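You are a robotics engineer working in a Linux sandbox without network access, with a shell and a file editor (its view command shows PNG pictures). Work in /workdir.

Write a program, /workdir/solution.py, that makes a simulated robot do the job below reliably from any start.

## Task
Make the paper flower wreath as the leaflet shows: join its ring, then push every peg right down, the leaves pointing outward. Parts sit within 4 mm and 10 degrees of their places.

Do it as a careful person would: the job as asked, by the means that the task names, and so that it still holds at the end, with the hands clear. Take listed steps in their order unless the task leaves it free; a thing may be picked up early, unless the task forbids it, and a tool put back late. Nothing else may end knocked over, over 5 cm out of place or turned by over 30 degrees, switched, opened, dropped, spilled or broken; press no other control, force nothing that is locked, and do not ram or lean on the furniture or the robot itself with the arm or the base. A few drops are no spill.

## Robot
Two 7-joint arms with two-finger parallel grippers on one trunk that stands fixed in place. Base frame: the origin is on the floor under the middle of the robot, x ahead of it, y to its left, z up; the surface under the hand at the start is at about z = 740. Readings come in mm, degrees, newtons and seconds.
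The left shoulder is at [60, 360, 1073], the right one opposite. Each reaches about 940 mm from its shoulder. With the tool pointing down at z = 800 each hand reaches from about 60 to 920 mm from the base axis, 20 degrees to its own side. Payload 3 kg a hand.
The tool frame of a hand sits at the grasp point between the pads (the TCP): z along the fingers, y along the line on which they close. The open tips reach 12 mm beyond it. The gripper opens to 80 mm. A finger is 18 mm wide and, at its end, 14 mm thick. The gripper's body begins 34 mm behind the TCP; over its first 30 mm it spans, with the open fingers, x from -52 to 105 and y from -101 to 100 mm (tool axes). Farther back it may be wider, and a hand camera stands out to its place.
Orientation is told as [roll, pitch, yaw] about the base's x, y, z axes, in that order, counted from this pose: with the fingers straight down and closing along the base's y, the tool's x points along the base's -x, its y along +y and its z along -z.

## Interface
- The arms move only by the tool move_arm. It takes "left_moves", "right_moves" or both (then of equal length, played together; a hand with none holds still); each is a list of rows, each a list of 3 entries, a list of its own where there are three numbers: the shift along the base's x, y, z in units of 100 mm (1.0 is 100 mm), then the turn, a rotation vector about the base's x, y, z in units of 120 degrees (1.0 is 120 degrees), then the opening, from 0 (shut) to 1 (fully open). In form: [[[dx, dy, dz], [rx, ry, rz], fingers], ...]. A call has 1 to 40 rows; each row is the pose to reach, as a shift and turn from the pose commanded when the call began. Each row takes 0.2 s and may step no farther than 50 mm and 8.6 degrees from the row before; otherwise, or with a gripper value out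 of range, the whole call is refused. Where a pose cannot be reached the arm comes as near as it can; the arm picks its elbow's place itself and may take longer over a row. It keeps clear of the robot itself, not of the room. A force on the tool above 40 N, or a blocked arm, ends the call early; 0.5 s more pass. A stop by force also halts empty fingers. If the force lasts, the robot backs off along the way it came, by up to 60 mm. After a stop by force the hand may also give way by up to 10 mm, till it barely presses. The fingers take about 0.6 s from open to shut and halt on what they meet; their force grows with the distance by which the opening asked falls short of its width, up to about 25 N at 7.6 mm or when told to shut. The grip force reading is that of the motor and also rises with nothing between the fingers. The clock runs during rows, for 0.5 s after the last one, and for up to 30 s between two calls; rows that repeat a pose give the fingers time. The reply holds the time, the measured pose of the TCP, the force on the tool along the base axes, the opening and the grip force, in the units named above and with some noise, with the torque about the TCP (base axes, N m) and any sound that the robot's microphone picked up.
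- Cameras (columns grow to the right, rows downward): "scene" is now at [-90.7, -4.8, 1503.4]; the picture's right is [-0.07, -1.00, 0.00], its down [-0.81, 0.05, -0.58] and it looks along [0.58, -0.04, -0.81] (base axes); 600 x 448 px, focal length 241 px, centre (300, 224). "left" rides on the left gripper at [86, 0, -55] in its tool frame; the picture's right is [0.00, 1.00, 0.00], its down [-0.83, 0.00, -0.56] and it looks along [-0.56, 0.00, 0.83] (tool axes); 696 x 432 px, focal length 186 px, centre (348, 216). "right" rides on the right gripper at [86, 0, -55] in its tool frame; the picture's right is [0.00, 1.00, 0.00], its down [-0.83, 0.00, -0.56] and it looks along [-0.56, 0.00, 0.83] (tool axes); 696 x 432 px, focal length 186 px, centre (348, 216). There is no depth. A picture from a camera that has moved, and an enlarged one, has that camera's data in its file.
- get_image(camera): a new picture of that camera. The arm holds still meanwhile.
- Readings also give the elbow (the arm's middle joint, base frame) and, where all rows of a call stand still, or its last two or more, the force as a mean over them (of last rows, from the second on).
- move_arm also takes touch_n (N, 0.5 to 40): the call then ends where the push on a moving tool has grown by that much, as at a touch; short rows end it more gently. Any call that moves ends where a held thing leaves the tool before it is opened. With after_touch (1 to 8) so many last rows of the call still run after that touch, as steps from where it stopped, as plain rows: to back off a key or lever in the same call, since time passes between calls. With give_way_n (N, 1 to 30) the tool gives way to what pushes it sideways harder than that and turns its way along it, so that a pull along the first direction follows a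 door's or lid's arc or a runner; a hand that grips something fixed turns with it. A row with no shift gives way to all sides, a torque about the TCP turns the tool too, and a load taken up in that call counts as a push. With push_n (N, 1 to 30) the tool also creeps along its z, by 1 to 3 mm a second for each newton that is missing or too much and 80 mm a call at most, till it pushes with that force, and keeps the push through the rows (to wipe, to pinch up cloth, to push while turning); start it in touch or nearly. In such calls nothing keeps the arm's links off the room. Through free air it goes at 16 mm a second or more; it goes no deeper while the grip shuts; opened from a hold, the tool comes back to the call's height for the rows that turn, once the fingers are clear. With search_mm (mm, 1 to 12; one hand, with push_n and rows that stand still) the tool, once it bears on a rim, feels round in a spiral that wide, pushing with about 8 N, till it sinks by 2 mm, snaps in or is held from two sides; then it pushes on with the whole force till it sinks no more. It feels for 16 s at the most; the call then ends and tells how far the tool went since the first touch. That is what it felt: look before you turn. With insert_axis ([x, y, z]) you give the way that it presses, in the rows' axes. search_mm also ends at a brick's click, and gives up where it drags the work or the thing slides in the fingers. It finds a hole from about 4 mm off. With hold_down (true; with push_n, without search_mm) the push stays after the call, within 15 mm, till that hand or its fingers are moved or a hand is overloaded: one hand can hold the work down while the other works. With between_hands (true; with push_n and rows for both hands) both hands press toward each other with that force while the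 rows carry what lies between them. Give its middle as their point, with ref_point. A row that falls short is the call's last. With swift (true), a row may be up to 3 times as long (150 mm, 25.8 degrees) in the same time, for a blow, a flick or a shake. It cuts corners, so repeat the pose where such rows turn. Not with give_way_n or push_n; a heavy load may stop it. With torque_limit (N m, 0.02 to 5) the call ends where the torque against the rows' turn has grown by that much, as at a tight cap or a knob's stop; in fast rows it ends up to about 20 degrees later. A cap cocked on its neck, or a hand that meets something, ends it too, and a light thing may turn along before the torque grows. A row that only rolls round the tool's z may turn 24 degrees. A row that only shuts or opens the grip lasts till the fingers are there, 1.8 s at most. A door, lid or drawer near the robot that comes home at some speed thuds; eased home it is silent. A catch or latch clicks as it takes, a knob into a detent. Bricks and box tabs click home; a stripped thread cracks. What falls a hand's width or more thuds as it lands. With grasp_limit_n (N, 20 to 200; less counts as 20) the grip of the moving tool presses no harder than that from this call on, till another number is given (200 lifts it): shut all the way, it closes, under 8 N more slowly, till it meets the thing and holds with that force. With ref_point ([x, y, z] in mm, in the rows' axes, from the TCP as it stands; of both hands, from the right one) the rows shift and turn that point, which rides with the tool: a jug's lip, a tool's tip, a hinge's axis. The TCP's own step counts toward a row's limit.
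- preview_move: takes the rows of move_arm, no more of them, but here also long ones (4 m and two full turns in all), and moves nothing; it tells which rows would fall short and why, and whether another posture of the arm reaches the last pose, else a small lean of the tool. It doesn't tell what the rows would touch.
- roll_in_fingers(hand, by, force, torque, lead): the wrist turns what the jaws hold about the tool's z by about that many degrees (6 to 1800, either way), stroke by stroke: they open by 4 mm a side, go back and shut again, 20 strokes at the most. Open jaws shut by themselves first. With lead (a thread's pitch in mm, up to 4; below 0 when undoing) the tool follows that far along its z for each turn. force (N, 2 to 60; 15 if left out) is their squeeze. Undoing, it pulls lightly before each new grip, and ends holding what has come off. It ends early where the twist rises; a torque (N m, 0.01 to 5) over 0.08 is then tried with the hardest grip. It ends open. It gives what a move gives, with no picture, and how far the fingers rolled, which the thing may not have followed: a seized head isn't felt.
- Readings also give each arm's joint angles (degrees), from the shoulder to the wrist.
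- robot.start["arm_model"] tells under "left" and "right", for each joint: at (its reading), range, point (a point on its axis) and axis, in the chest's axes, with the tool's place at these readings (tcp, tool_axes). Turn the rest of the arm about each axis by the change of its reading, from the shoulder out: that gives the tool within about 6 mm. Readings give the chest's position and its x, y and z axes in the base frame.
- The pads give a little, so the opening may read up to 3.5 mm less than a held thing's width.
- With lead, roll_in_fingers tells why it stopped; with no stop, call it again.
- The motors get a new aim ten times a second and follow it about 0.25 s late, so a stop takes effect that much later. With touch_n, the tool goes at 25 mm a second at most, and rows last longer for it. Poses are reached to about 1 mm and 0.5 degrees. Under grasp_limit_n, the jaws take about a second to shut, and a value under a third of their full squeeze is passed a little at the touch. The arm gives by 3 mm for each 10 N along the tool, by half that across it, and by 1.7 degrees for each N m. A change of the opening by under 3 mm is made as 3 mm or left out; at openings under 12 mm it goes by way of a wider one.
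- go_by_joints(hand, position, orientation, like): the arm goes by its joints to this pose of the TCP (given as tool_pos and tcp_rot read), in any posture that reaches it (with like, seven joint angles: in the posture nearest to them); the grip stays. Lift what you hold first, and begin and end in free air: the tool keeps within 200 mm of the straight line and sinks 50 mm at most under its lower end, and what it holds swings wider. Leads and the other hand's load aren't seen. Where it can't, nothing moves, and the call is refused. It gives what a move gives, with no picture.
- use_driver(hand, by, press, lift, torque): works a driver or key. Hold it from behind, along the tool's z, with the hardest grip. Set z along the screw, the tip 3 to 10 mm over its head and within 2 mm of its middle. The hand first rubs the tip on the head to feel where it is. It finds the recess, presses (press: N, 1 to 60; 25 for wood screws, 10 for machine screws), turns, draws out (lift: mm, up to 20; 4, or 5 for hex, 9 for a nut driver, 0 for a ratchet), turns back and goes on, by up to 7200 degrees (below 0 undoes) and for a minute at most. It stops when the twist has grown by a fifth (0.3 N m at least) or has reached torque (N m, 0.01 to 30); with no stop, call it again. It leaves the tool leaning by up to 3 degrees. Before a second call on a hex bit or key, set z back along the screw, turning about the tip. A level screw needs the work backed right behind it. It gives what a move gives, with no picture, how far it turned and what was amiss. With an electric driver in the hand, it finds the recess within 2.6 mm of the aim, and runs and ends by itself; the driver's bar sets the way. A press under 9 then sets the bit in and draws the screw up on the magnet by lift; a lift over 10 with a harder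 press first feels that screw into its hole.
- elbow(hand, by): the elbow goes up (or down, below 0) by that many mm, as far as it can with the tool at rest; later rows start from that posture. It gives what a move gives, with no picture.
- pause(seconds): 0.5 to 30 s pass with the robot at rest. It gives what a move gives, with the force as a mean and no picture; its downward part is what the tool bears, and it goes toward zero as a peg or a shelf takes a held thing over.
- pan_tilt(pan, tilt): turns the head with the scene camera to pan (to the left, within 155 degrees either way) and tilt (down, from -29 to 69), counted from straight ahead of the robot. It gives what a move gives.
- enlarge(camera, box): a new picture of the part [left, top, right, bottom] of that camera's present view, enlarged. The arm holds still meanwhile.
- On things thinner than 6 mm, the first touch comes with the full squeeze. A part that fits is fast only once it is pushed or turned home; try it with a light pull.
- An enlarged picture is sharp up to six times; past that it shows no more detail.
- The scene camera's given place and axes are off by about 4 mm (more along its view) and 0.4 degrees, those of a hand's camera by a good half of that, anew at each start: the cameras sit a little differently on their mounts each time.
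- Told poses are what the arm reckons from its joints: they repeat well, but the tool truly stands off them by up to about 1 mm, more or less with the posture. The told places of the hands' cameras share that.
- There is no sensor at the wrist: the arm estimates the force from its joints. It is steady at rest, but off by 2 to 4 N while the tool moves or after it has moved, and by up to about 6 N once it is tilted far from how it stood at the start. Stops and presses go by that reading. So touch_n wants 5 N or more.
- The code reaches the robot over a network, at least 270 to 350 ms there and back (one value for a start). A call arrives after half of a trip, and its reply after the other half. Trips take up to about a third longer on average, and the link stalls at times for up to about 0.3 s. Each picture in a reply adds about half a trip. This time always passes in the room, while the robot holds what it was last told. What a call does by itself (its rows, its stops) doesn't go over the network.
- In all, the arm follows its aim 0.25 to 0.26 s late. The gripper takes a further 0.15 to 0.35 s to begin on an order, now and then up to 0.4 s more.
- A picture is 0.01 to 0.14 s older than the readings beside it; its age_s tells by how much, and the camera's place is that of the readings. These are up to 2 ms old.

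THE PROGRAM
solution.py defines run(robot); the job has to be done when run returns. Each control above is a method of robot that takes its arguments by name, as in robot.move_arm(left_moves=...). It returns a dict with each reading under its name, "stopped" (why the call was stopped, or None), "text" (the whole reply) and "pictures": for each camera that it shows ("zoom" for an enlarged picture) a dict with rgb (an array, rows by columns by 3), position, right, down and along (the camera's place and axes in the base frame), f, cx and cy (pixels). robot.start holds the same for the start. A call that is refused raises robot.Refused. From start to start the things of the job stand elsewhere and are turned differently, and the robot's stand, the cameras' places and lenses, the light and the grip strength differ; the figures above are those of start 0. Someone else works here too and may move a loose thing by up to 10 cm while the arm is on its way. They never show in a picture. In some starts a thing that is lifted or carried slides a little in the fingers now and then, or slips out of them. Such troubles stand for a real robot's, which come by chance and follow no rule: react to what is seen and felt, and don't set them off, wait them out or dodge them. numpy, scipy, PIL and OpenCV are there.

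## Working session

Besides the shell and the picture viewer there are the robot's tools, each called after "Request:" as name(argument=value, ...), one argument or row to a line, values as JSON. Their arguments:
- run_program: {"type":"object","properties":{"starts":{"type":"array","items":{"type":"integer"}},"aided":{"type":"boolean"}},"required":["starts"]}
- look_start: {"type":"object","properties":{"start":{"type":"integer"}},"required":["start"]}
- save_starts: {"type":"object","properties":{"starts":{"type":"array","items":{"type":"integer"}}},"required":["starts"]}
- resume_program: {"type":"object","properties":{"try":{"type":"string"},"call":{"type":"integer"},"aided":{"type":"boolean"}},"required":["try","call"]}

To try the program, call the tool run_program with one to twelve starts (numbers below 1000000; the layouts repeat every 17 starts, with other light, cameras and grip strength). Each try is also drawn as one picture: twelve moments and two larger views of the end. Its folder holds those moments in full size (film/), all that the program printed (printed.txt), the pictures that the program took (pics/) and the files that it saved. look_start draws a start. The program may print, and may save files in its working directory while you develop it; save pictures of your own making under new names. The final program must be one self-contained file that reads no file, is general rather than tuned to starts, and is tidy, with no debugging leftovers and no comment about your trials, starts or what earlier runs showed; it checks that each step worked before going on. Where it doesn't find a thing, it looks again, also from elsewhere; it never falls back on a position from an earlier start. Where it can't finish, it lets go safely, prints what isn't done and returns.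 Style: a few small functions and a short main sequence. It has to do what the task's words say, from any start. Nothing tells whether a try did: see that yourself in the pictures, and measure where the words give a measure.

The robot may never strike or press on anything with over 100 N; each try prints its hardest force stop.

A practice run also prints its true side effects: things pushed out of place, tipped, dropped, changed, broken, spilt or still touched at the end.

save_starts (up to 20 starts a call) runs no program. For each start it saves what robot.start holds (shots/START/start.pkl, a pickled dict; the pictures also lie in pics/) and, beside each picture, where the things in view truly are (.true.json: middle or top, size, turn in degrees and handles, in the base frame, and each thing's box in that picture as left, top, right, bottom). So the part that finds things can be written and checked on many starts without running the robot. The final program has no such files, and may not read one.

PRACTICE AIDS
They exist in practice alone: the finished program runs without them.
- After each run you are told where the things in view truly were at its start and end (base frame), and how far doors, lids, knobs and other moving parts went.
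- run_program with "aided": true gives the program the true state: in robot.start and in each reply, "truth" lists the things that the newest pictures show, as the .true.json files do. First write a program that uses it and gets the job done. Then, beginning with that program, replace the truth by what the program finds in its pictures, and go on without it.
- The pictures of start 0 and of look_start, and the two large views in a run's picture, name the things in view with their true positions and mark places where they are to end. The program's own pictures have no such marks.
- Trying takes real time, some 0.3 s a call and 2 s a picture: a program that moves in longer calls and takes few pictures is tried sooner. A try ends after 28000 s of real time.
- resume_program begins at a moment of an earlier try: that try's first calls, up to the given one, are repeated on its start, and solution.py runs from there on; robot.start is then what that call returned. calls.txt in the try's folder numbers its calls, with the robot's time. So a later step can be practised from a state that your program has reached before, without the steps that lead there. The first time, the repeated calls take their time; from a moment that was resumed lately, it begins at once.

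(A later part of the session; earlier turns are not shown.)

```bash
cd /workdir; ls; wc -l src/*.py; cat mk.sh
```

```text
dev
mk.sh
pics
runs
shots
solution.py
src
start0
  316 src/a_core.py
  142 src/b_arcs.py
  108 src/c_ring.py
  168 src/d_shapes.py
  120 src/e_bench.py
    1 src/exp0.py
   23 src/exp1.py
   24 src/exp2.py
   15 src/exp3.py
   14 src/exp4.py
  118 src/f_plan.py
  213 src/g_pegs.py
  156 src/h_main.py
   33 src/z_dbg.py
 1451 total
#!/bin/bash
# usage: ./mk.sh [exp file]
cd /workdir; cat src/[a-y]_*.py > solution.py; if [ -n "$1" ]; then cat src/z_dbg.py src/$1.py >> solution.py; fi
python3 -c "import solution" && wc -l solution.py
```

```bash
cd /workdir; cat src/g_pegs.py
```

```text
# ------------------------------------------------------------------ handling the parts

LEAST_SCORE = {"sprig": 250, "zinnia": 600, "marigold": 600, "bow": 400}
GENTLE_GRIP = 20
EMPTY_GAP = 2.5
MEETING_Z = 910.0


def see_part(rig, bench, hand, kind, point, guesses=()):
    """The pose of the part that lies near this point, from three views of the hand's camera."""
    views = []
    for pose in best_plan(rig, hand, view_rounds(hand, point, bench.obstacles(point)), f"look at the {kind}").poses:
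        rig.travel(hand, pose, 80)
        views.append(rig.look(hand, point, 70))
    if norm((point - bench.ring[0][:3, 3])[:2]) < 150:
        bench.ring = fit_ring(views, bench.ring)
    score, part = fit_part(views, kind, point, bench.known(), bench.leaflet, guesses)
    note("part", hand, kind, score, six(part), tilt_of(part), views=views, kind=kind, part=part, point=point, known=bench.known(), leaflet=bench.leaflet)
    if score < LEAST_SCORE[kind] or norm((carry(part, SHAPES[kind].middle) - point)[:2]) > 45:
        raise Setback(f"the {kind} is not where it was")
    return part


def is_still_there(rig, bench, hand, kind, part):
    middle = carry(part, SHAPES[kind].middle)
    sight = Sight(rig.look(hand, middle, 60).shrunk(3), SHAPES[kind], middle, bench.known(),
                  [(fingers(rig.gap(hand)), rig.pose(hand))])
    shift = frame((*climb(lambda x: sight.score(frame((*x, 0)) @ part), (6, 6), 10), 0))
    note("still", sight.score(shift @ part), shift[:2, 3], views=[sight.view], kind=kind, part=part)
    return norm(shift[:3, 3]) < 5 and sight.score(shift @ part) > LEAST_SCORE[kind] / 3


def close_on(rig, hand, kind, part, width):
    """Shuts the fingers on a part that is so wide."""
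    rig.stay(hand, 0, grasp_limit_n=GENTLE_GRIP)
    note("gap", rig.gap(hand), rig.state[hand + "_gripper_force"], rig.state[hand + "_contact_force"])
    if not -4.5 < rig.gap(hand) - width < 6:
        let_go(rig, hand, 14)
        raise Setback(f"the fingers missed the {kind}")
    rig.load[hand] = kind, inv(rig.pose(hand)) @ part


def hand_over(rig, bench, giver):
    """Passes a part that is held by its peg to the other hand, which takes it by the head."""
    (kind, held), taker = rig.load[giver], OTHER[giver]
    _, turns, width, opening = GRIPS[kind][0]
    meeting = frame((bench.home[0, 3] - 30, bench.home[1, 3], MEETING_Z), (90 * SIDE[giver], 0, 0))
    obstacles = bench.obstacles(meeting[:3, 3])
    plans = meetings(giver, meeting, [spin(turn) @ inv(held) for turn in ANY_TURN], obstacles)
    rig.travel(giver, best_plan(rig, giver, plans, f"hold out the {kind}").poses[1])
    part = rig.pose(giver) @ held
    plans = meetings(taker, part, [lift(31) @ spin(turn) @ DOWN for turn in turns], obstacles)
    before, tool = best_plan(rig, taker, plans, f"take over the {kind}").poses
    note("meet", tool_coordinates(giver, rig.pose(giver)), tool_coordinates(taker, tool))
    rig.travel(taker, before, opening + 6)
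    rig.move(taker, tool, step=6, touch_n=12)
    note("met", six(inv(tool) @ rig.pose(taker)), view=rig.look(taker), kind=kind, part=part)
    close_on(rig, taker, kind, part, width)
    let_go(rig, giver, 20)
    rig.park(giver)
    return taker


def pick_part(rig, bench, hand, kind, part, seat=None):
    """Takes the part and lifts it; gives the hand that then holds it by the head."""
    bench.forget(carry(part, SHAPES[kind].points))
    onward = () if seat is None else (seat, bench.obstacles(seat[:3, 3]))
    plan = best_plan(rig, hand, grasps(hand, kind, part, bench.obstacles(part[:3, 3]), *onward), f"take the {kind}")
    before, tool = plan.poses
    note("grasp", plan.cost, tool_coordinates(hand, tool), six(inv(part) @ tool @ DOWN), plan.width)
    rig.travel(hand, before, plan.opening)
    if not is_still_there(rig, bench, hand, kind, part):
        raise Setback(f"the {kind} has moved")
    if not rig.move(hand, tool, step=6, touch_n=9) and not is_near(rig.pose(hand), tool, 6, 5):
        bench.felt.append(carry(rig.pose(hand), [(0, side * (plan.opening / 2 + 7), 12) for side in (1, -1)]))
        raise Setback(f"the fingers met something beside the {kind}")
    close_on(rig, hand, kind, part, plan.width)
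    bench.felt = []
    if not rig.move(hand, lift(20) @ rig.pose(hand), step=7):
        raise Setback(f"the {kind} did not come up")
    return hand_over(rig, bench, hand) if tilt_of(DOWN @ rig.load[hand][1]) > 120 else hand


def set_down(rig, bench, hand):
    """Sets the held part down on a bare patch of the mat."""
    kind, held = rig.load[hand]
    spot = bench.free_spot(hand)
    plans = set_downs(hand, kind, held, spot, bench.obstacles(spot), rig.gap(hand))
    tool, = best_plan(rig, hand, plans, f"set the {kind} down", np.inf).poses
    note("set_down", spot, tool_coordinates(hand, tool), tilt_of(tool @ held))
    rig.travel(hand, lift(15) @ tool)
    rig.move(hand, lift(-1) @ tool, step=3, touch_n=13)
    let_go(rig, hand, 14)


def measure_held(rig, bench, hand):
    """Shows the held part to the other hand's camera from five sides; corrects its pose in the tool's frame."""
    kind, held = rig.load[hand]
    other, side, centre = OTHER[hand], SIDE[hand], bench.home[:2, 3]
    showing = frame((*centre, CLEAR_Z + 5), (-15 * side, 0, 0))
    gap, sights, tools = rig.gap(hand), [], []
    for turn in (-130, -90, 0, 90, 130):
        rig.travel(hand, showing @ spin(turn - 90 * side) @ DOWN)
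        if not sights:
            rig.travel(other, tool_pose((*centre - (0, 190 * side), CLEAR_Z + 55), 90 * side), 80)
        tools.append(rig.pose(hand))
        point = carry(tools[-1] @ held, (0, 0, 18))
        sights.append(Sight(rig.look(other, point, 55), SHAPES[kind], point, bench.known(), [(fingers(gap), tools[-1])], 3))
    rig.park(other)

    def score(x):
        return np.mean([sight.score(frame((x[6], 0, 0)) @ tool @ nudged(held, x, (0, 0, 13)))
                        for sight, tool in zip(sights, tools)])

    x = climb(score, (2.5, 2, 2, 5, 8, 0 if kind in ROUND else 5, 1), 30)
    note("held", kind, score(x), x, views=[s.view for s in sights], kind=kind, tools=tools, held=held, x=x, gap=gap, known=bench.known())
    rig.load[hand] = kind, nudged(held, x, (0, 0, 13))
    if score(x) < 100:
        raise Setback(f"the {kind} is not in the fingers as planned")
    return rig.load[hand][1]


def find_hole(rig, bench, hand, kind, seat, tool):
    """Looks down the seat's hole; gives the shift from where it was thought to be."""
    hole, camera = carry(seat, (0, 0, PEG_DEPTH)), (tool @ rig.mount[hand])[:3, 3]
    obstacles = bench.obstacles(hole)
    poses = {share: frame((*share * (hole - camera)[:2], CLEAR_Z - tool[2, 3])) @ tool for share in np.linspace(0, 1, 6)}
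    plans = [Plan(hazard(hand, lift(-10) @ pose, obstacles) + 4 * (1 - share), [pose])
             for share, pose in poses.items() if rig.shows(hand, pose, hole)]
    rig.travel(hand, *best_plan(rig, hand, plans, f"look at the hole for the {kind}").poses)
    view, grid = rig.look(hand, hole, 25), plan_grid(hole, 22, 0.1)
    green = view.plan(view.greenness(), grid)
    green = np.clip(green / np.percentile(green, 60), 0.3, 0.8)
    x, y = np.moveaxis(carry(inv(seat), plan_grid(hole, 6.5, 0.1))[..., :2], -1, 0)
    outside = np.hypot(x, y) - 4.5 if kind in ROUND else np.maximum(abs(x), abs(y)) - 3.85
    inside, rim = outside < 0, (outside >= 0) & (outside < 2)
    contrast = cv2.filter2D(green, -1, rim / rim.sum() - inside / inside.sum())[70:-70, 70:-70]
    shift = grid[70:-70, 70:-70].reshape(-1, 3)[contrast.argmax()] - hole
    note("hole", contrast.max(), shift, view=view, hole=hole + shift)
    if contrast.max() < 0.3:
        raise Setback(f"the hole for the {kind} is not in sight")
    return shift


def push_home(rig, hand, goal, tip):
    """Feels the peg into its hole, at the spot seen and then round it, and pushes it down; tells whether it went."""
    def depth():
        return PEG_DEPTH - (carry(rig.pose(hand), tip) - carry(goal, tip))[2]

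    def rock(rise):
        here = rig.pose(hand)
        peg = frame(carry(here, tip))
        rig.move(hand, *[lift(rise * k / 4) @ peg @ spin(angle) @ inv(peg) @ here
                         for k, angle in enumerate((4, -4, 4, -4, 0))], step=4)

    def sinks():
        aim = depth()
        for stroke in (7.5, 4, 4, 6.5):
            rig.move(hand, lift(-stroke) @ rig.pose(hand), step=2.6)
            aim += stroke
            note("tap", stroke, aim, depth(), (carry(rig.pose(hand), tip) - carry(goal, tip))[:2], rig.state[hand + "_contact_force"])
            if aim - depth() > 2.2 and depth() < PEG_DEPTH - 2:
                rock(0)
                note("rock", depth(), (carry(rig.pose(hand), tip) - carry(goal, tip))[:2], rig.state[hand + "_contact_force"])
            if rig.gap(hand) < EMPTY_GAP:
                raise Setback("the part has slipped out")
            if aim - depth() > 3.4 and depth() < PEG_DEPTH - 3.3:
                rock(aim + 4)
                return False
        return True

    rig.travel(hand, lift(PEG_DEPTH + 8) @ goal)
    for offset in [(0, 0)] + [polar(1.7, a) for a in (0, 180, 60, 240, 120, 300)]:
        rig.settle(hand, frame((*offset, PEG_DEPTH + 3)) @ goal, tip, 0.35)
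        if sinks():
            return True
    return False


def insert_held(rig, bench, hand, k):
    """Puts the held part's peg into that seat; tells whether it went right down."""
    kind, held, width = rig.load[hand][0], measure_held(rig, bench, hand), rig.gap(hand)
    seat = bench.seat(kind, k)
    obstacles = bench.obstacles(seat[:3, 3])
    tools = [seat @ spin(turn) @ inv(held) for turn in SAME_TURNS[kind]]
    plans = [Plan(hazard(hand, tool, obstacles, width, width + 8) + (tilt_of(DOWN @ held) / 18) ** 2, [tool]) for tool in tools]
    plan = best_plan(rig, hand, plans, f"put the {kind} in as it is held", REGRIP_COST + 5 + 5 * rig.setbacks)
    note("seat", k, plan.cost, tool_coordinates(hand, plan.poses[0]))
    shift = frame(find_hole(rig, bench, hand, kind, seat, *plan.poses))
    bench.ring = [shift @ arc for arc in bench.ring]
    return push_home(rig, hand, shift @ plan.poses[0], held[:3, 3])


def set_part(rig, bench, kind, point):
    """Brings the part near this point to the nearest empty seat of its kind, or else into a handier pose."""
    k = min(bench.empty_seats(kind), key=lambda k: norm(bench.seat(kind, k)[:3, 3] - point))
    hand = hand_for(rig, point, bench.seat(kind, k)[:3, 3])
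    part = see_part(rig, bench, hand, kind, point)
    if bench.count_in(kind, part):
        return
    hand = pick_part(rig, bench, hand, kind, part, bench.seat(kind, k))
    if tilt_of(DOWN @ rig.load[hand][1]) > 35:
        return set_down(rig, bench, hand)
    if not any(insert_held(rig, bench, hand, k) for _ in range(2)):
        raise Setback(f"the {kind}'s peg did not go down")
    let_go(rig, hand, 8)
    seat = bench.seat(kind, k)
    part = see_part(rig, bench, hand, kind, carry(seat, SHAPES[kind].middle), [seat])
    note("check", six(inv(bench.seat(kind, k)) @ part))
    if not bench.count_in(kind, part):
        raise Setback(f"the {kind} does not sit right")
```

```bash
cd /workdir; cat src/a_core.py
```

```text
"""Makes the paper flower wreath: joins the ring, then sets sprigs, zinnias, marigolds and bow.

Lengths are in mm, angles in degrees, and poses are 4 x 4 matrices in the base frame.
"""
import contextlib
import copy
import itertools
from collections import namedtuple

import cv2
import numpy as np
from numpy.linalg import inv, norm
from scipy.ndimage import binary_dilation, gaussian_filter, gaussian_filter1d, map_coordinates
from scipy.optimize import least_squares
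from scipy.spatial import cKDTree
from scipy.spatial.transform import Rotation

HANDS = ("left", "right")
SIDE = {"left": 1, "right": -1}
OTHER = {"left": "right", "right": "left"}
TABLE_Z = 740.0
ARC_Z = 767.0
CLEAR_Z = 850.0
REST_Z = 1080.0
ARC_THICKNESS = 18.0
RANDOM = np.random.default_rng(0)


class Setback(Exception):
    """A step did not work; it can be tried again after a new look."""


# ------------------------------------------------------------------ geometry

def frame(position=(0, 0, 0), turn=(0, 0, 0)):
    pose = np.eye(4)
    pose[:3, :3] = cv2.Rodrigues(np.radians(np.array(turn, float)))[0]
    pose[:3, 3] = position
    return pose


def spin(angle):
    return frame(turn=(0, 0, angle))


def lift(height):
    return frame((0, 0, height))


def nudged(pose, x, point):
    """The pose after a small shift and a turn about one of its points."""
    return pose @ frame(np.add(point, x[:3]), x[3:6]) @ frame(np.negative(point))


def carry(pose, points):
    return np.asarray(points, float) @ pose[:3, :3].T + pose[:3, 3]


def turn_of(pose):
    return Rotation.from_matrix(pose[:3, :3]).as_rotvec(degrees=True)


def tilt_of(pose):
    return np.degrees(np.arccos(np.clip(pose[2, 2], -1, 1)))


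def is_near(pose, other, distance, angle):
    off = inv(other) @ pose
    return norm(off[:3, 3]) < distance and norm(turn_of(off)) < angle


def heading(vector):
    return np.degrees(np.arctan2(vector[1], vector[0]))


def polar(radius, angle):
    return radius * np.array([np.cos(np.radians(angle)), np.sin(np.radians(angle))])


def wrap(angle):
    return (angle + 180) % 360 - 180


def at_height(points, z):
    points = np.asarray(points, float)
    return np.concatenate([points, np.full(points.shape[:-1] + (1,), z)], -1)


DOWN = frame(turn=(0, 180, 0))


def tool_pose(position, twist=0, lean=(0, 0)):
    """The fingers point down, twisted about the vertical and then leant by a level turn."""
    return frame(position, (*lean, 0)) @ spin(twist) @ DOWN


def tool_coordinates(hand, pose):
    """Position, twist and lean of a tool pose, the twist within the wrist's range."""
    up = -pose[:3, 2]
    lean = polar(np.degrees(np.arccos(np.clip(up[2], -1, 1))), heading(up) + 90)
    twist = heading((frame(turn=(*-lean, 0)) @ pose @ DOWN)[:, 0])
    middle = middle_twist(hand, pose)
    return np.r_[pose[:3, 3], middle + wrap(twist - middle), lean]


def shoulder(hand):
    return np.array([60, 360 * SIDE[hand], 1073.0])


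def middle_twist(hand, pose):
    return heading(carry(pose, (0, 0, -207)) - shoulder(hand)) - 45 * SIDE[hand]


# ------------------------------------------------------------------ pictures

class View:
    """A white-balanced picture with its camera's pose (axes: right, down, along)."""

    def __init__(self, picture, error=np.eye(4), white=255.0):
        self.rgb = picture["rgb"].astype(np.float32) / np.float32(white)
        self.told = np.eye(4)
        self.told[:3] = np.transpose([picture[k] for k in ("right", "down", "along", "position")])
        self.pose = self.told @ error
        self.focal = picture["f"]
        self.centre = np.array([picture["cx"], picture["cy"]]) - 0.5

    def shrunk(self, factor):
        small = copy.copy(self)
        small.rgb = cv2.resize(self.rgb, None, fx=1 / factor, fy=1 / factor, interpolation=cv2.INTER_AREA)
        small.focal, small.centre = self.focal / factor, (self.centre + 0.5) / factor - 0.5
        return small

    def pixels(self, local):
        return self.centre + self.focal * local[..., :2] / np.maximum(local[..., 2:], 1)

    def project(self, points):
        return self.pixels(carry(inv(self.pose), points))

    def rays(self, pixels):
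        return at_height((np.asarray(pixels) - self.centre) / self.focal, 1) @ self.pose[:3, :3].T

    def cast(self, pixels, z):
        rays, eye = self.rays(pixels), self.pose[:3, 3]
        return eye + rays * (z - eye[2]) / np.minimum(rays[..., 2:], -1e-3)

    def plan(self, image, grid):
        """The image as it lies on a grid of points."""
        return cv2.remap(image, self.project(grid).astype(np.float32), None, cv2.INTER_LINEAR)

    def colours(self):
        """How surely each pixel shows each of the job's colours, from 0 to 1."""
        def within(x, low, high, soft):
            return np.clip(np.minimum(x - low, high - x) / soft + 0.5, 0, 1)

        hue, pure, light = cv2.split(cv2.cvtColor(cv2.GaussianBlur(self.rgb, (0, 0), 0.8), cv2.COLOR_RGB2HSV))
        lit = within(light * pure, 0.035, 9, 0.03)
        return {"green": within(hue, 68, 132, 10) * within(pure, 0.42, 9, 0.15) * lit,
                "yellow": within(hue, 24, 64, 8) * within(pure, 0.66, 9, 0.12) * lit,
                "wood": within(hue, 18, 66, 10) * within(pure, 0.2, 0.66, 0.1) * lit,
                "magenta": within(hue, 285, 344, 8) * within(pure, 0.5, 9, 0.2) * lit,
                "red": within(wrap(hue), -16, 16, 8) * within(pure, 0.45, 9, 0.2) * lit,
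                "mat": within(hue, 135, 200, 10) * within(pure, 0.2, 9, 0.1),
                "white": within(pure, -1, 0.2, 0.1) * within(light, 0.55, 9, 0.2)}

    def greenness(self):
        return cv2.GaussianBlur(self.rgb @ np.float32([0.5, 1, -1]), (0, 0), 1)


def plan_grid(centre, half, step):
    offsets = [np.arange(-h, h + 1e-6, step) for h in np.broadcast_to(half, 2)]
    return at_height(np.stack(np.meshgrid(*offsets, indexing="ij"), -1) + centre[:2], centre[2])


def white_of(picture):
    pixels = picture["rgb"].reshape(-1, 3)
    darkest = pixels.min(1)
    return np.median(pixels[darkest >= np.percentile(darkest, 97)], 0)


# ------------------------------------------------------------------ the robot

class Rig:
    """The robot's controls in terms of poses."""

    def __init__(self, robot):
        self.robot, self.state = robot, robot.start
        self.opening = {hand: 80.0 for hand in HANDS}
        self.load = {hand: None for hand in HANDS}
        self.safe_x, self.setbacks = np.inf, 0
        self.lens = dict(robot.start["pictures"])
        self.mount = {hand: inv(self.pose(hand)) @ View(self.lens[hand]).told for hand in HANDS}
        self.error = {camera: np.eye(4) for camera in self.lens}
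        self.white = {camera: white_of(picture) for camera, picture in self.lens.items()}

    def pose(self, hand):
        turn = Rotation.from_euler("xyz", self.state[hand + "_tcp_rot"], degrees=True)
        return frame(self.state[hand + "_tool_pos"], turn.as_rotvec(degrees=True)) @ DOWN

    def gap(self, hand):
        return self.state[hand + "_finger_gap"]

    def rows(self, hand, poses):
        now, turn, rows = self.pose(hand), np.zeros(3), []
        for pose in poses:
            short = turn_of(pose @ inv(now))
            turn = min(short, short * (1 - 360 / max(norm(short), 1e-6)), key=lambda way: norm(way - turn))
            rows.append([list((pose - now)[:3, 3] / 100), list(turn / 120), self.opening[hand] / 80])
        return rows

    def path(self, hand, goals, step, turn=8):
        corners = [tool_coordinates(hand, pose) for pose in (self.pose(hand), *goals)]
        for a, b in zip(corners, corners[1:]):
            if len(goals) > 1 and norm(b - a) < 1e-3:
                continue
            count = int(max(norm((b - a)[:3]) / step, (abs(b - a)[3] + norm((b - a)[4:])) / turn)) + 1
            for c in np.linspace(a, b, count + 1)[1:]:
                yield tool_pose(c[:3], c[3], c[4:])

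    def move(self, hand, *goals, step=40, opening=None, **options):
        """Goes through the goals in straight lines; tells whether it came through unstopped."""
        if opening is not None:
            self.opening[hand] = opening
        poses = list(self.path(hand, goals, step)) or [goals[-1]]
        for first in range(0, len(poses), 20):
            rows = self.rows(hand, poses[first:first + 20])
            self.state = self.robot.move_arm(**{hand + "_moves": rows}, **options)
            if self.state["stopped"]:
                return False
        return True

    def ease_arm(self, hand, swing=90):
        """Raises an elbow that has swung out, and undoes a wound-up shoulder well above the table."""
        here = self.pose(hand)
        azimuth = heading(carry(here, (0, 0, -207)) - shoulder(hand))
        if abs((self.state[hand + "_elbow"] - shoulder(hand))[:2] @ polar(1, azimuth + 90)) > swing:
            self.state = self.robot.elbow(hand=hand, by=200)
        joints = self.state[hand + "_joint angles"]
        if abs(joints[2]) > 100:
            self.move(hand, lift(max(0, 960 - here[2, 3])) @ here)
            with contextlib.suppress(self.robot.Refused):
                self.state = self.robot.go_by_joints(
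                    hand=hand, position=self.state[hand + "_tool_pos"], orientation=self.state[hand + "_tcp_rot"],
                    like=[-SIDE[hand] * azimuth, 10, 0, joints[3], 0, *joints[5:]])
            self.move(hand, here)

    def route(self, hand, goal):
        """The corners of the way to above the goal: up, and across on the near side of the leaflet."""
        ends = [lift(max(0, CLEAR_Z - pose[2, 3])) @ pose for pose in (self.pose(hand), goal)]
        if is_near(*ends, 200, 20):
            return ends
        detour = [frame((min(0, self.safe_x - pose[0, 3]), 0, 0)) @ pose for pose in ends if pose[2, 3] < REST_Z - 20]
        return ends[0], *detour, ends[1]

    def can_reach(self, hand, goals):
        poses = list(self.path(hand, (*self.route(hand, goals[0]), *goals), 200, 30))
        reply = self.robot.preview_move(**{hand + "_moves": self.rows(hand, poses)})
        note("preview", reply["text"][:200]) if "every row is in reach" not in reply["text"] else None
        return "every row is in reach" in reply["text"]

    def travel(self, hand, goal, opening=None):
        """Up, across and down to the goal."""
        through = self.move(hand, *self.route(hand, goal), opening=opening)
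        self.ease_arm(hand)
        if through and not is_near(self.pose(hand), goal, 1.5, 1):
            through = self.move(hand, goal, step=20)
        if not (through and is_near(self.pose(hand), goal, 4, 3)):
            raise Setback(f"the {hand} hand did not get to {goal[:3, 3].round()}")

    def park(self, *hands):
        """Takes hands up and aside, out of the head's view."""
        for hand in hands:
            rest = tool_pose((690, 360 * SIDE[hand], REST_Z))
            if not is_near(self.pose(hand), rest, 10, 10):
                self.move(hand, *self.route(hand, rest), step=48)
                self.ease_arm(hand, 15)

    def stay(self, hand, opening=None, count=1, **options):
        if opening is not None:
            self.opening[hand] = opening
        rows = [[[0, 0, 0], [0, 0, 0], self.opening[hand] / 80]] * count
        self.state = self.robot.move_arm(**{hand + "_moves": rows}, **options)

    def settle(self, hand, goal, point, within):
        """Nudges the tool till a point that it carries stands where the goal puts it."""
        self.move(hand, goal)
        for _ in range(8):
            now = self.pose(hand)
            miss = carry(goal, point) - carry(now, point)
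            if norm(miss[:2]) < within and abs(miss[2]) < 0.8:
                break
            self.move(hand, frame(0.6 * miss) @ now)

    def shows(self, hand, tool, point):
        """Whether the hand's camera has the point well inside its picture from this pose."""
        right, down, along = carry(inv(tool @ self.mount[hand]), point)
        return abs(right) < 1.5 * along and -0.95 * along < down < 0.6 * along

    def look(self, camera, point=None, radius=None, balance=False):
        """A picture; with a point, enlarged to that radius round it."""
        if point is None:
            self.lens[camera] = self.robot.get_image(camera=camera)["pictures"][camera]
            return View(self.lens[camera], self.error[camera], self.white[camera])
        whole = View(self.lens[camera], self.error[camera])
        if camera in HANDS:
            whole.pose = self.pose(camera) @ self.mount[camera] @ self.error[camera]
        size = np.array(whole.rgb.shape[1::-1])
        depth = carry(inv(whole.pose), point)[2]
        half = size * np.clip(whole.focal * radius / depth / size[1], 1 / 12, 1 / 2)
        middle = np.clip(whole.project(point), half, size - half)
        box = [int(v) for v in (*(middle - half), *(middle + half))]
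        picture = self.robot.enlarge(camera=camera, box=box)["pictures"]["zoom"]
        if balance:
            self.white[camera] = white_of(picture)
        return View(picture, self.error[camera], self.white[camera])
```

```bash
cd /workdir; cat src/f_plan.py src/h_main.py
```

```text
# ------------------------------------------------------------------ choosing poses for the hand

MAT_Z = 749.0
# Boxes of the hand that reach back without end: least x, greatest x, least |y|, greatest |y|, front z.
HAND_BOXES = [(-25, 25, -99, 101, -34), (-52, 0, -99, 16, -41), (0, 92, -99, 30, -46),
              (0, 112, -99, 30, -66), (-50, 50, -99, 50, -105)]
# A way to take a part: height over the peg's tip, turns about the peg, width there, and opening to come with.
Grip = namedtuple("Grip", "height turns width opening")
ANY_TURN = range(0, 360, 15)
PEG_GRIP = Grip(-3, (0, 90, 180, 270), 7, 28)
GRIPS = {"sprig": [Grip(29, (0, 180), 14, 28), Grip(34, (90, 270), 15, 30), PEG_GRIP],
         "bow": [Grip(30, (0, 180), 18, 36), Grip(25, (90, 270), 73, 80), PEG_GRIP],
         **{kind: [Grip(33, ANY_TURN, 46, 60), Grip(27, ANY_TURN, 46, 60), PEG_GRIP._replace(turns=ANY_TURN)]
            for kind in ROUND}}
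REGRIP_COST = 25
Plan = namedtuple("Plan", "cost poses width opening", defaults=(None, None))


def clearance(tool, obstacles, width, opening, floor):
    """The least distance of the hand from the obstacles and the floor; below 0 where they meet."""
    boxes = np.float32([*HAND_BOXES, (-9, 9, width / 2, opening / 2 + 14, tip_reach(opening)),
                        (-11, 11, width / 2, opening / 2 + 26, -15)])
    left, right, inner, outer, front = boxes.T[:, :, None]
    x, y, z = np.float32(carry(inv(tool), obstacles).T)
    apart = np.maximum.reduce([left - x, x - right, inner - abs(y), abs(y) - outer, z - front])
    up = tool[2]
    lowest = up[3] + np.minimum(left * up[0], right * up[0]) - outer * abs(up[1]) + front * up[2]
    return min(apart.min(initial=99), lowest.min() - floor)


def strain(hand, tool):
    """By how much (mm or degrees) a pose lies beyond the arm's easy range."""
    flange = carry(tool, (0, 0, -207)) - shoulder(hand)
    outward = flange - tool[:3, 2] * (flange @ tool[:3, 2])
    wrist = flange - 88 * outward / norm(outward)
    twist = tool_coordinates(hand, tool)[3] - middle_twist(hand, tool)
    return max(norm(wrist) - 700, 230 - norm(wrist[:2]), abs(twist) - 145, 0)


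def hazard(hand, tool, obstacles, width=80, opening=80, floor=MAT_Z, steepest=56):
    """The cost of a tool pose: for being near things, for leaning, and for straining the arm."""
    lean = tilt_of(tool @ DOWN)
    if lean > steepest:
        return np.inf
    near = -clearance(tool, obstacles, width, opening, floor) / 3
    return 10 * (np.exp(near) if near < 1 else np.e * near) + (lean / 25) ** 2 + (strain(hand, tool) / 6) ** 2


def best_plan(rig, hand, plans, purpose, limit=130):
    """The cheapest of the plans whose poses the arm can reach; after setbacks, chance has a say."""
    tried = []
    for plan in sorted(plans, key=lambda plan: plan.cost + rig.setbacks * RANDOM.exponential()):
        if plan.cost < limit and len(tried) < 12 and not any(is_near(plan.poses[0], pose, 10, 12) for pose in tried):
            if rig.can_reach(hand, plan.poses):
                return plan
            tried.append(plan.poses[0])
    raise Setback(f"no way to {purpose}")


def hand_for(rig, point, *onward):
    """The hand that has these points best within its reach; after setbacks, chance has a say."""
    def bother(hand):
        own, other = (norm((np.array([point, *onward]) - shoulder(h))[:, :2], axis=1) for h in (hand, OTHER[hand]))
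        return (np.maximum.reduce([0.5 * (340 - own), own - 740, 2 * (300 - other)]).clip(0).sum() + 0.1 * own[0]
                + 15 * rig.setbacks * RANDOM.exponential())

    return min(HANDS, key=bother)


def grasps(hand, kind, part, obstacles, seat=None, seat_obstacles=None):
    """All ways to take a part, from its head's side or else by its peg, with an eye to its seat if one is given."""
    points = carry(part, SHAPES[kind].points)
    floor = np.clip(points[:, 2].min(), TABLE_Z, MAT_Z)
    for rank, (height, turns, width, opening) in enumerate(GRIPS[kind]):
        cloud = np.vstack([obstacles, points[norm(SHAPES[kind].points - (0, 0, height), axis=1) > width / 2 + 20]])
        pitches = range(140, 221, 10) if height == PEG_GRIP.height else range(-110, 111, 10)
        rolls = (0,) if kind in ROUND else range(-30, 31, 10)
        for pitch, roll, short in itertools.product(pitches, rolls, (0, 4)):
            slant = frame(turn=(0, pitch, 0)) @ frame(turn=(roll, 0, 0))
            grips = [lift(height) @ spin(turn) @ slant @ DOWN @ lift(-short) for turn in turns]
            askew = 180 - tilt_of(slant) if height == PEG_GRIP.height else tilt_of(slant)
            onward = [0.15 * askew + REGRIP_COST * (seat is not None)] * len(grips)
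            if seat is not None and tilt_of(slant) < 33:
                direct = [hazard(hand, seat @ grip, seat_obstacles, width, width + 8) + (askew / 18) ** 2
                          for grip in grips]
                onward = np.minimum(onward, direct if kind == "sprig" else min(direct))
            for grip, cost in zip(grips, onward):
                cost += hazard(hand, part @ grip, cloud, width, opening, floor) + (roll / 9) ** 2 + short + 4 * rank
                if cost < np.inf:
                    yield Plan(cost, (part @ grip @ lift(-40), part @ grip), width, opening)


def meetings(hand, meeting, grips, obstacles):
    """All ways for a hand to come to a part in the air, in one of these grips."""
    for grip in grips:
        tool = meeting @ grip
        twist = tool_coordinates(hand, tool)[3] - middle_twist(hand, tool)
        yield Plan(hazard(hand, tool, obstacles, steepest=100) + abs(twist) / 30, (tool @ lift(-50), tool))


def set_downs(hand, kind, held, spot, obstacles, width):
    """All ways to set a held part down at the spot, as upright as can be."""
    askew = DOWN @ held
    for lean, twist in itertools.product(np.linspace(0, min(tilt_of(askew), 55), 9), range(0, 360, 15)):
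        tool = spin(twist) @ frame(turn=(*polar(lean, heading(askew[:, 2]) - 90), 0)) @ DOWN
        points = carry(tool @ held, SHAPES[kind].points)
        middle = carry(tool @ held, SHAPES[kind].middle)
        tool = frame((*(spot - middle)[:2], MAT_Z - points[:, 2].min())) @ tool
        yield Plan(hazard(hand, tool, obstacles, width, width + 14) + 0.25 * tilt_of(tool @ held), [tool])


def view_rounds(hand, point, obstacles):
    """All ways to show a point to the hand's camera from three sides."""
    for twist, back, height in itertools.product(range(0, 360, 30), (0, 50, 100), (0, 40, 80)):
        facing = frame((*point[:2], CLEAR_Z + height), (0, 0, twist))
        poses = [facing @ frame((ahead - back, aside, 0)) @ DOWN for ahead, aside in ((60, 90), (0, 0), (60, -90))]
        cost = max(hazard(hand, lift(-15) @ pose, obstacles, 0, 110) for pose in poses)
        yield Plan(cost + height / 20 + back / 100 + abs(wrap(twist - heading(point - shoulder(hand)))) / 90, poses)
# ------------------------------------------------------------------ the job

MOST_SETBACKS = 8
MOST_STEPS = 70


def set_up(rig):
    """Finds the hanger and the leaflet, and squares all cameras with the hanger."""
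    rig.park(*HANDS)
    for pan, tilt in ((0, 50), (12, 45), (-12, 45)):
        rig.state = rig.robot.pan_tilt(pan=pan, tilt=tilt)
        rig.look("scene")
        view = rig.look("scene", (640, 50, 800), 400, balance=True)
        score, hanger = match_arcs(view, (640, 50, ARC_Z), 220, range(-30, 31, 5), 2.5, True)[0]
        if score > 0.65:
            break
    else:
        raise Setback("the arc with the hanger is not in sight")
    seen = match_arcs(rig.look("scene", arc_middle(hanger), 150), arc_middle(hanger), 15,
                      heading(hanger[:, 0]) + np.arange(-5, 6), 1, True)[0][1]
    rig.safe_x = seen[0, 3] + 70
    for hand in HANDS:
        hanger, count = calibrate(rig, hand, seen)
        note("cal", hand, count, six(hanger), six(rig.error[hand]))
        rig.park(hand)
        if count < 400:
            raise Setback(f"the {hand} camera did not make out the hanger")
    rig.error["scene"] = inv(view.told) @ frame(arc_middle(hanger) - arc_middle(seen)) @ view.told
    view.pose = view.told @ rig.error["scene"]
    return Bench(hanger, find_leaflet(view, hanger))


def look_round(rig, bench, closely):
    """Surveys the table from the head, and if asked from the hands too."""
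    centres = {hand: bench.home[:3, 3] + (50, 250 * SIDE[hand], 0) for hand in HANDS}
    rig.park(*HANDS)
    views = [rig.look("scene", centre, 310) for centre in centres.values()]
    if len(bench.ring) < 4:
        bench.loose_arcs = find_loose_arcs(rig, bench)
    elif bench.placed:
        bench.check_parts(rig.look("scene", bench.ring[0][:3, 3], 170))
    for hand in HANDS if closely else ():
        for ahead in (-110, 10):
            rig.travel(hand, tool_pose(centres[hand] + (ahead, 0, 260)), 80)
            views.append(rig.look(hand))
        rig.park(hand)
    bench.survey(views)
    note("survey", len(bench.loose_arcs), " ".join(f"{k[:3]}{p[:2].round()}" for k, p in bench.loose), view=views[0], layers=bench.layers)


def find_loose_arcs(rig, bench):
    centre = bench.home[:3, 3] + (20, -150, 0)
    view = rig.look("scene", centre, 330)
    view.rgb *= 1 - cover(view, bench.leaflet + bench.arcs()[:len(bench.ring)], 0)[..., None]
    found = match_arcs(view, centre, (240, 330), range(0, 360, 6), 3, count=4 - len(bench.ring))
    return [arc for score, arc in found if score > 0.6]


def add_arc(rig, bench):
    """Joins one more arc to the ring, doing at each look what is still amiss."""
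    hand, ring = "right", bench.ring
    closing = len(ring) == 3
    if not bench.loose_arcs:
        raise Setback("no loose arc is in sight")
    for k in {0, len(ring) - 1} if closing or rig.setbacks else ():
        ring[k] = see_arc(rig, hand, [ring[k]], "socket", k == 0)

    def crowding(arc):
        if norm(arc_middle(arc) - arc_middle(ring[-1] @ NEXT_ARC)) < 40:
            return -np.inf
        cloud = bench.obstacles(arc_middle(arc))
        cloud = cloud[cKDTree(carry(arc, SHAPES["arc"].points)).query(cloud)[0] > 1]
        return hazard(hand, arc @ ARC_GRIP["socket"], cloud, 46, ARC_OPENING) + rig.setbacks * RANDOM.exponential()

    guesses = [min(bench.loose_arcs, key=crowding)]
    for _ in range(6):
        arc = see_arc(rig, hand, guesses, "dovetail" if closing and len(guesses) > 1 else "socket")
        joints = [(ring[-1], "socket")] + [(ring[0], "dovetail")] * closing
        note("ends", *[joint_offset(arc, *joint) for joint in joints])
        if all(is_entered(arc, *joint) and joint_offset(arc, *joint)[2] < 1.5 for joint in joints):
            break
        end = "dovetail" if closing and is_entered(arc, *joints[0]) else "socket"
        guesses = [set_arc(rig, hand, ring, arc, end), ring[-1] @ NEXT_ARC]
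    else:
        raise Setback("the arc does not lie flat in the ring")
    ring.append(arc)
    bench.loose_arcs = []
    if closing:
        hanger = see_arc(rig, hand, [ring[0]], "socket", True)
        note("ring", six(inv(bench.home) @ hanger))
        hanger = frame((*hanger[:2, 3], ARC_Z), (0, 0, heading(hanger[:, 0])))
        bench.ring = [hanger @ spin(90 * k) for k in range(4)]


def missing(bench):
    """The kinds of the parts that are not in yet, in the leaflet's order."""
    return [kind for kind in KINDS for _ in bench.empty_seats(kind)]


def next_step(rig, bench):
    if len(bench.ring) < 4:
        for kind, point in bench.in_the_way():
            hand = hand_for(rig, point)
            part = see_part(rig, bench, hand, kind, point)
            return set_down(rig, bench, pick_part(rig, bench, hand, kind, part))
        return add_arc(rig, bench)
    kind = missing(bench)[0]
    points = [point for other, point in bench.loose if other == kind]
    if not points:
        raise Setback(f"no loose {kind} is in sight")
    points.sort(key=lambda point: norm(point - bench.home[:3, 3]))
    set_part(rig, bench, kind, points[rig.setbacks // 2 % len(points)])


def free_hands(rig, bench):
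    """Sets down what the hands still hold, and takes them up clear of the work."""
    for hand in HANDS:
        try:
            if rig.load[hand] and rig.gap(hand) > EMPTY_GAP:
                rig.move(hand, lift(max(0, CLEAR_Z - rig.pose(hand)[2, 3])) @ rig.pose(hand), step=10)
                rig.park(OTHER[hand])
                if rig.load[hand][0] == "arc":
                    put_arc_back(rig, hand)
                else:
                    set_down(rig, bench, hand)
        except (Setback, rig.robot.Refused) as setback:
            print(setback)
        if rig.opening[hand] == 0 or rig.pose(hand)[2, 3] < CLEAR_Z - 10:
            let_go(rig, hand, 10)


def make_wreath(rig, bench):
    for _ in range(MOST_STEPS):
        try:
            look_round(rig, bench, closely=rig.setbacks >= 3)
            if not missing(bench) or rig.setbacks >= MOST_SETBACKS:
                return
            next_step(rig, bench)
            rig.setbacks = 0
        except (Setback, rig.robot.Refused) as setback:
            print(f"Trying again: {setback}.")
            note("SETBACK", setback, rig.state["stopped"])
            rig.setbacks += 1
            free_hands(rig, bench)


def run(robot):
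    rig = Rig(robot)
    try:
        bench = set_up(rig)
    except Setback as setback:
        print(f"Nothing is done: {setback}.")
        return
    make_wreath(rig, bench)
    undone = ["arc"] * (4 - len(bench.ring)) + missing(bench)
    print("Not in place: " + ", ".join(undone) if undone else "The wreath is done.")
```

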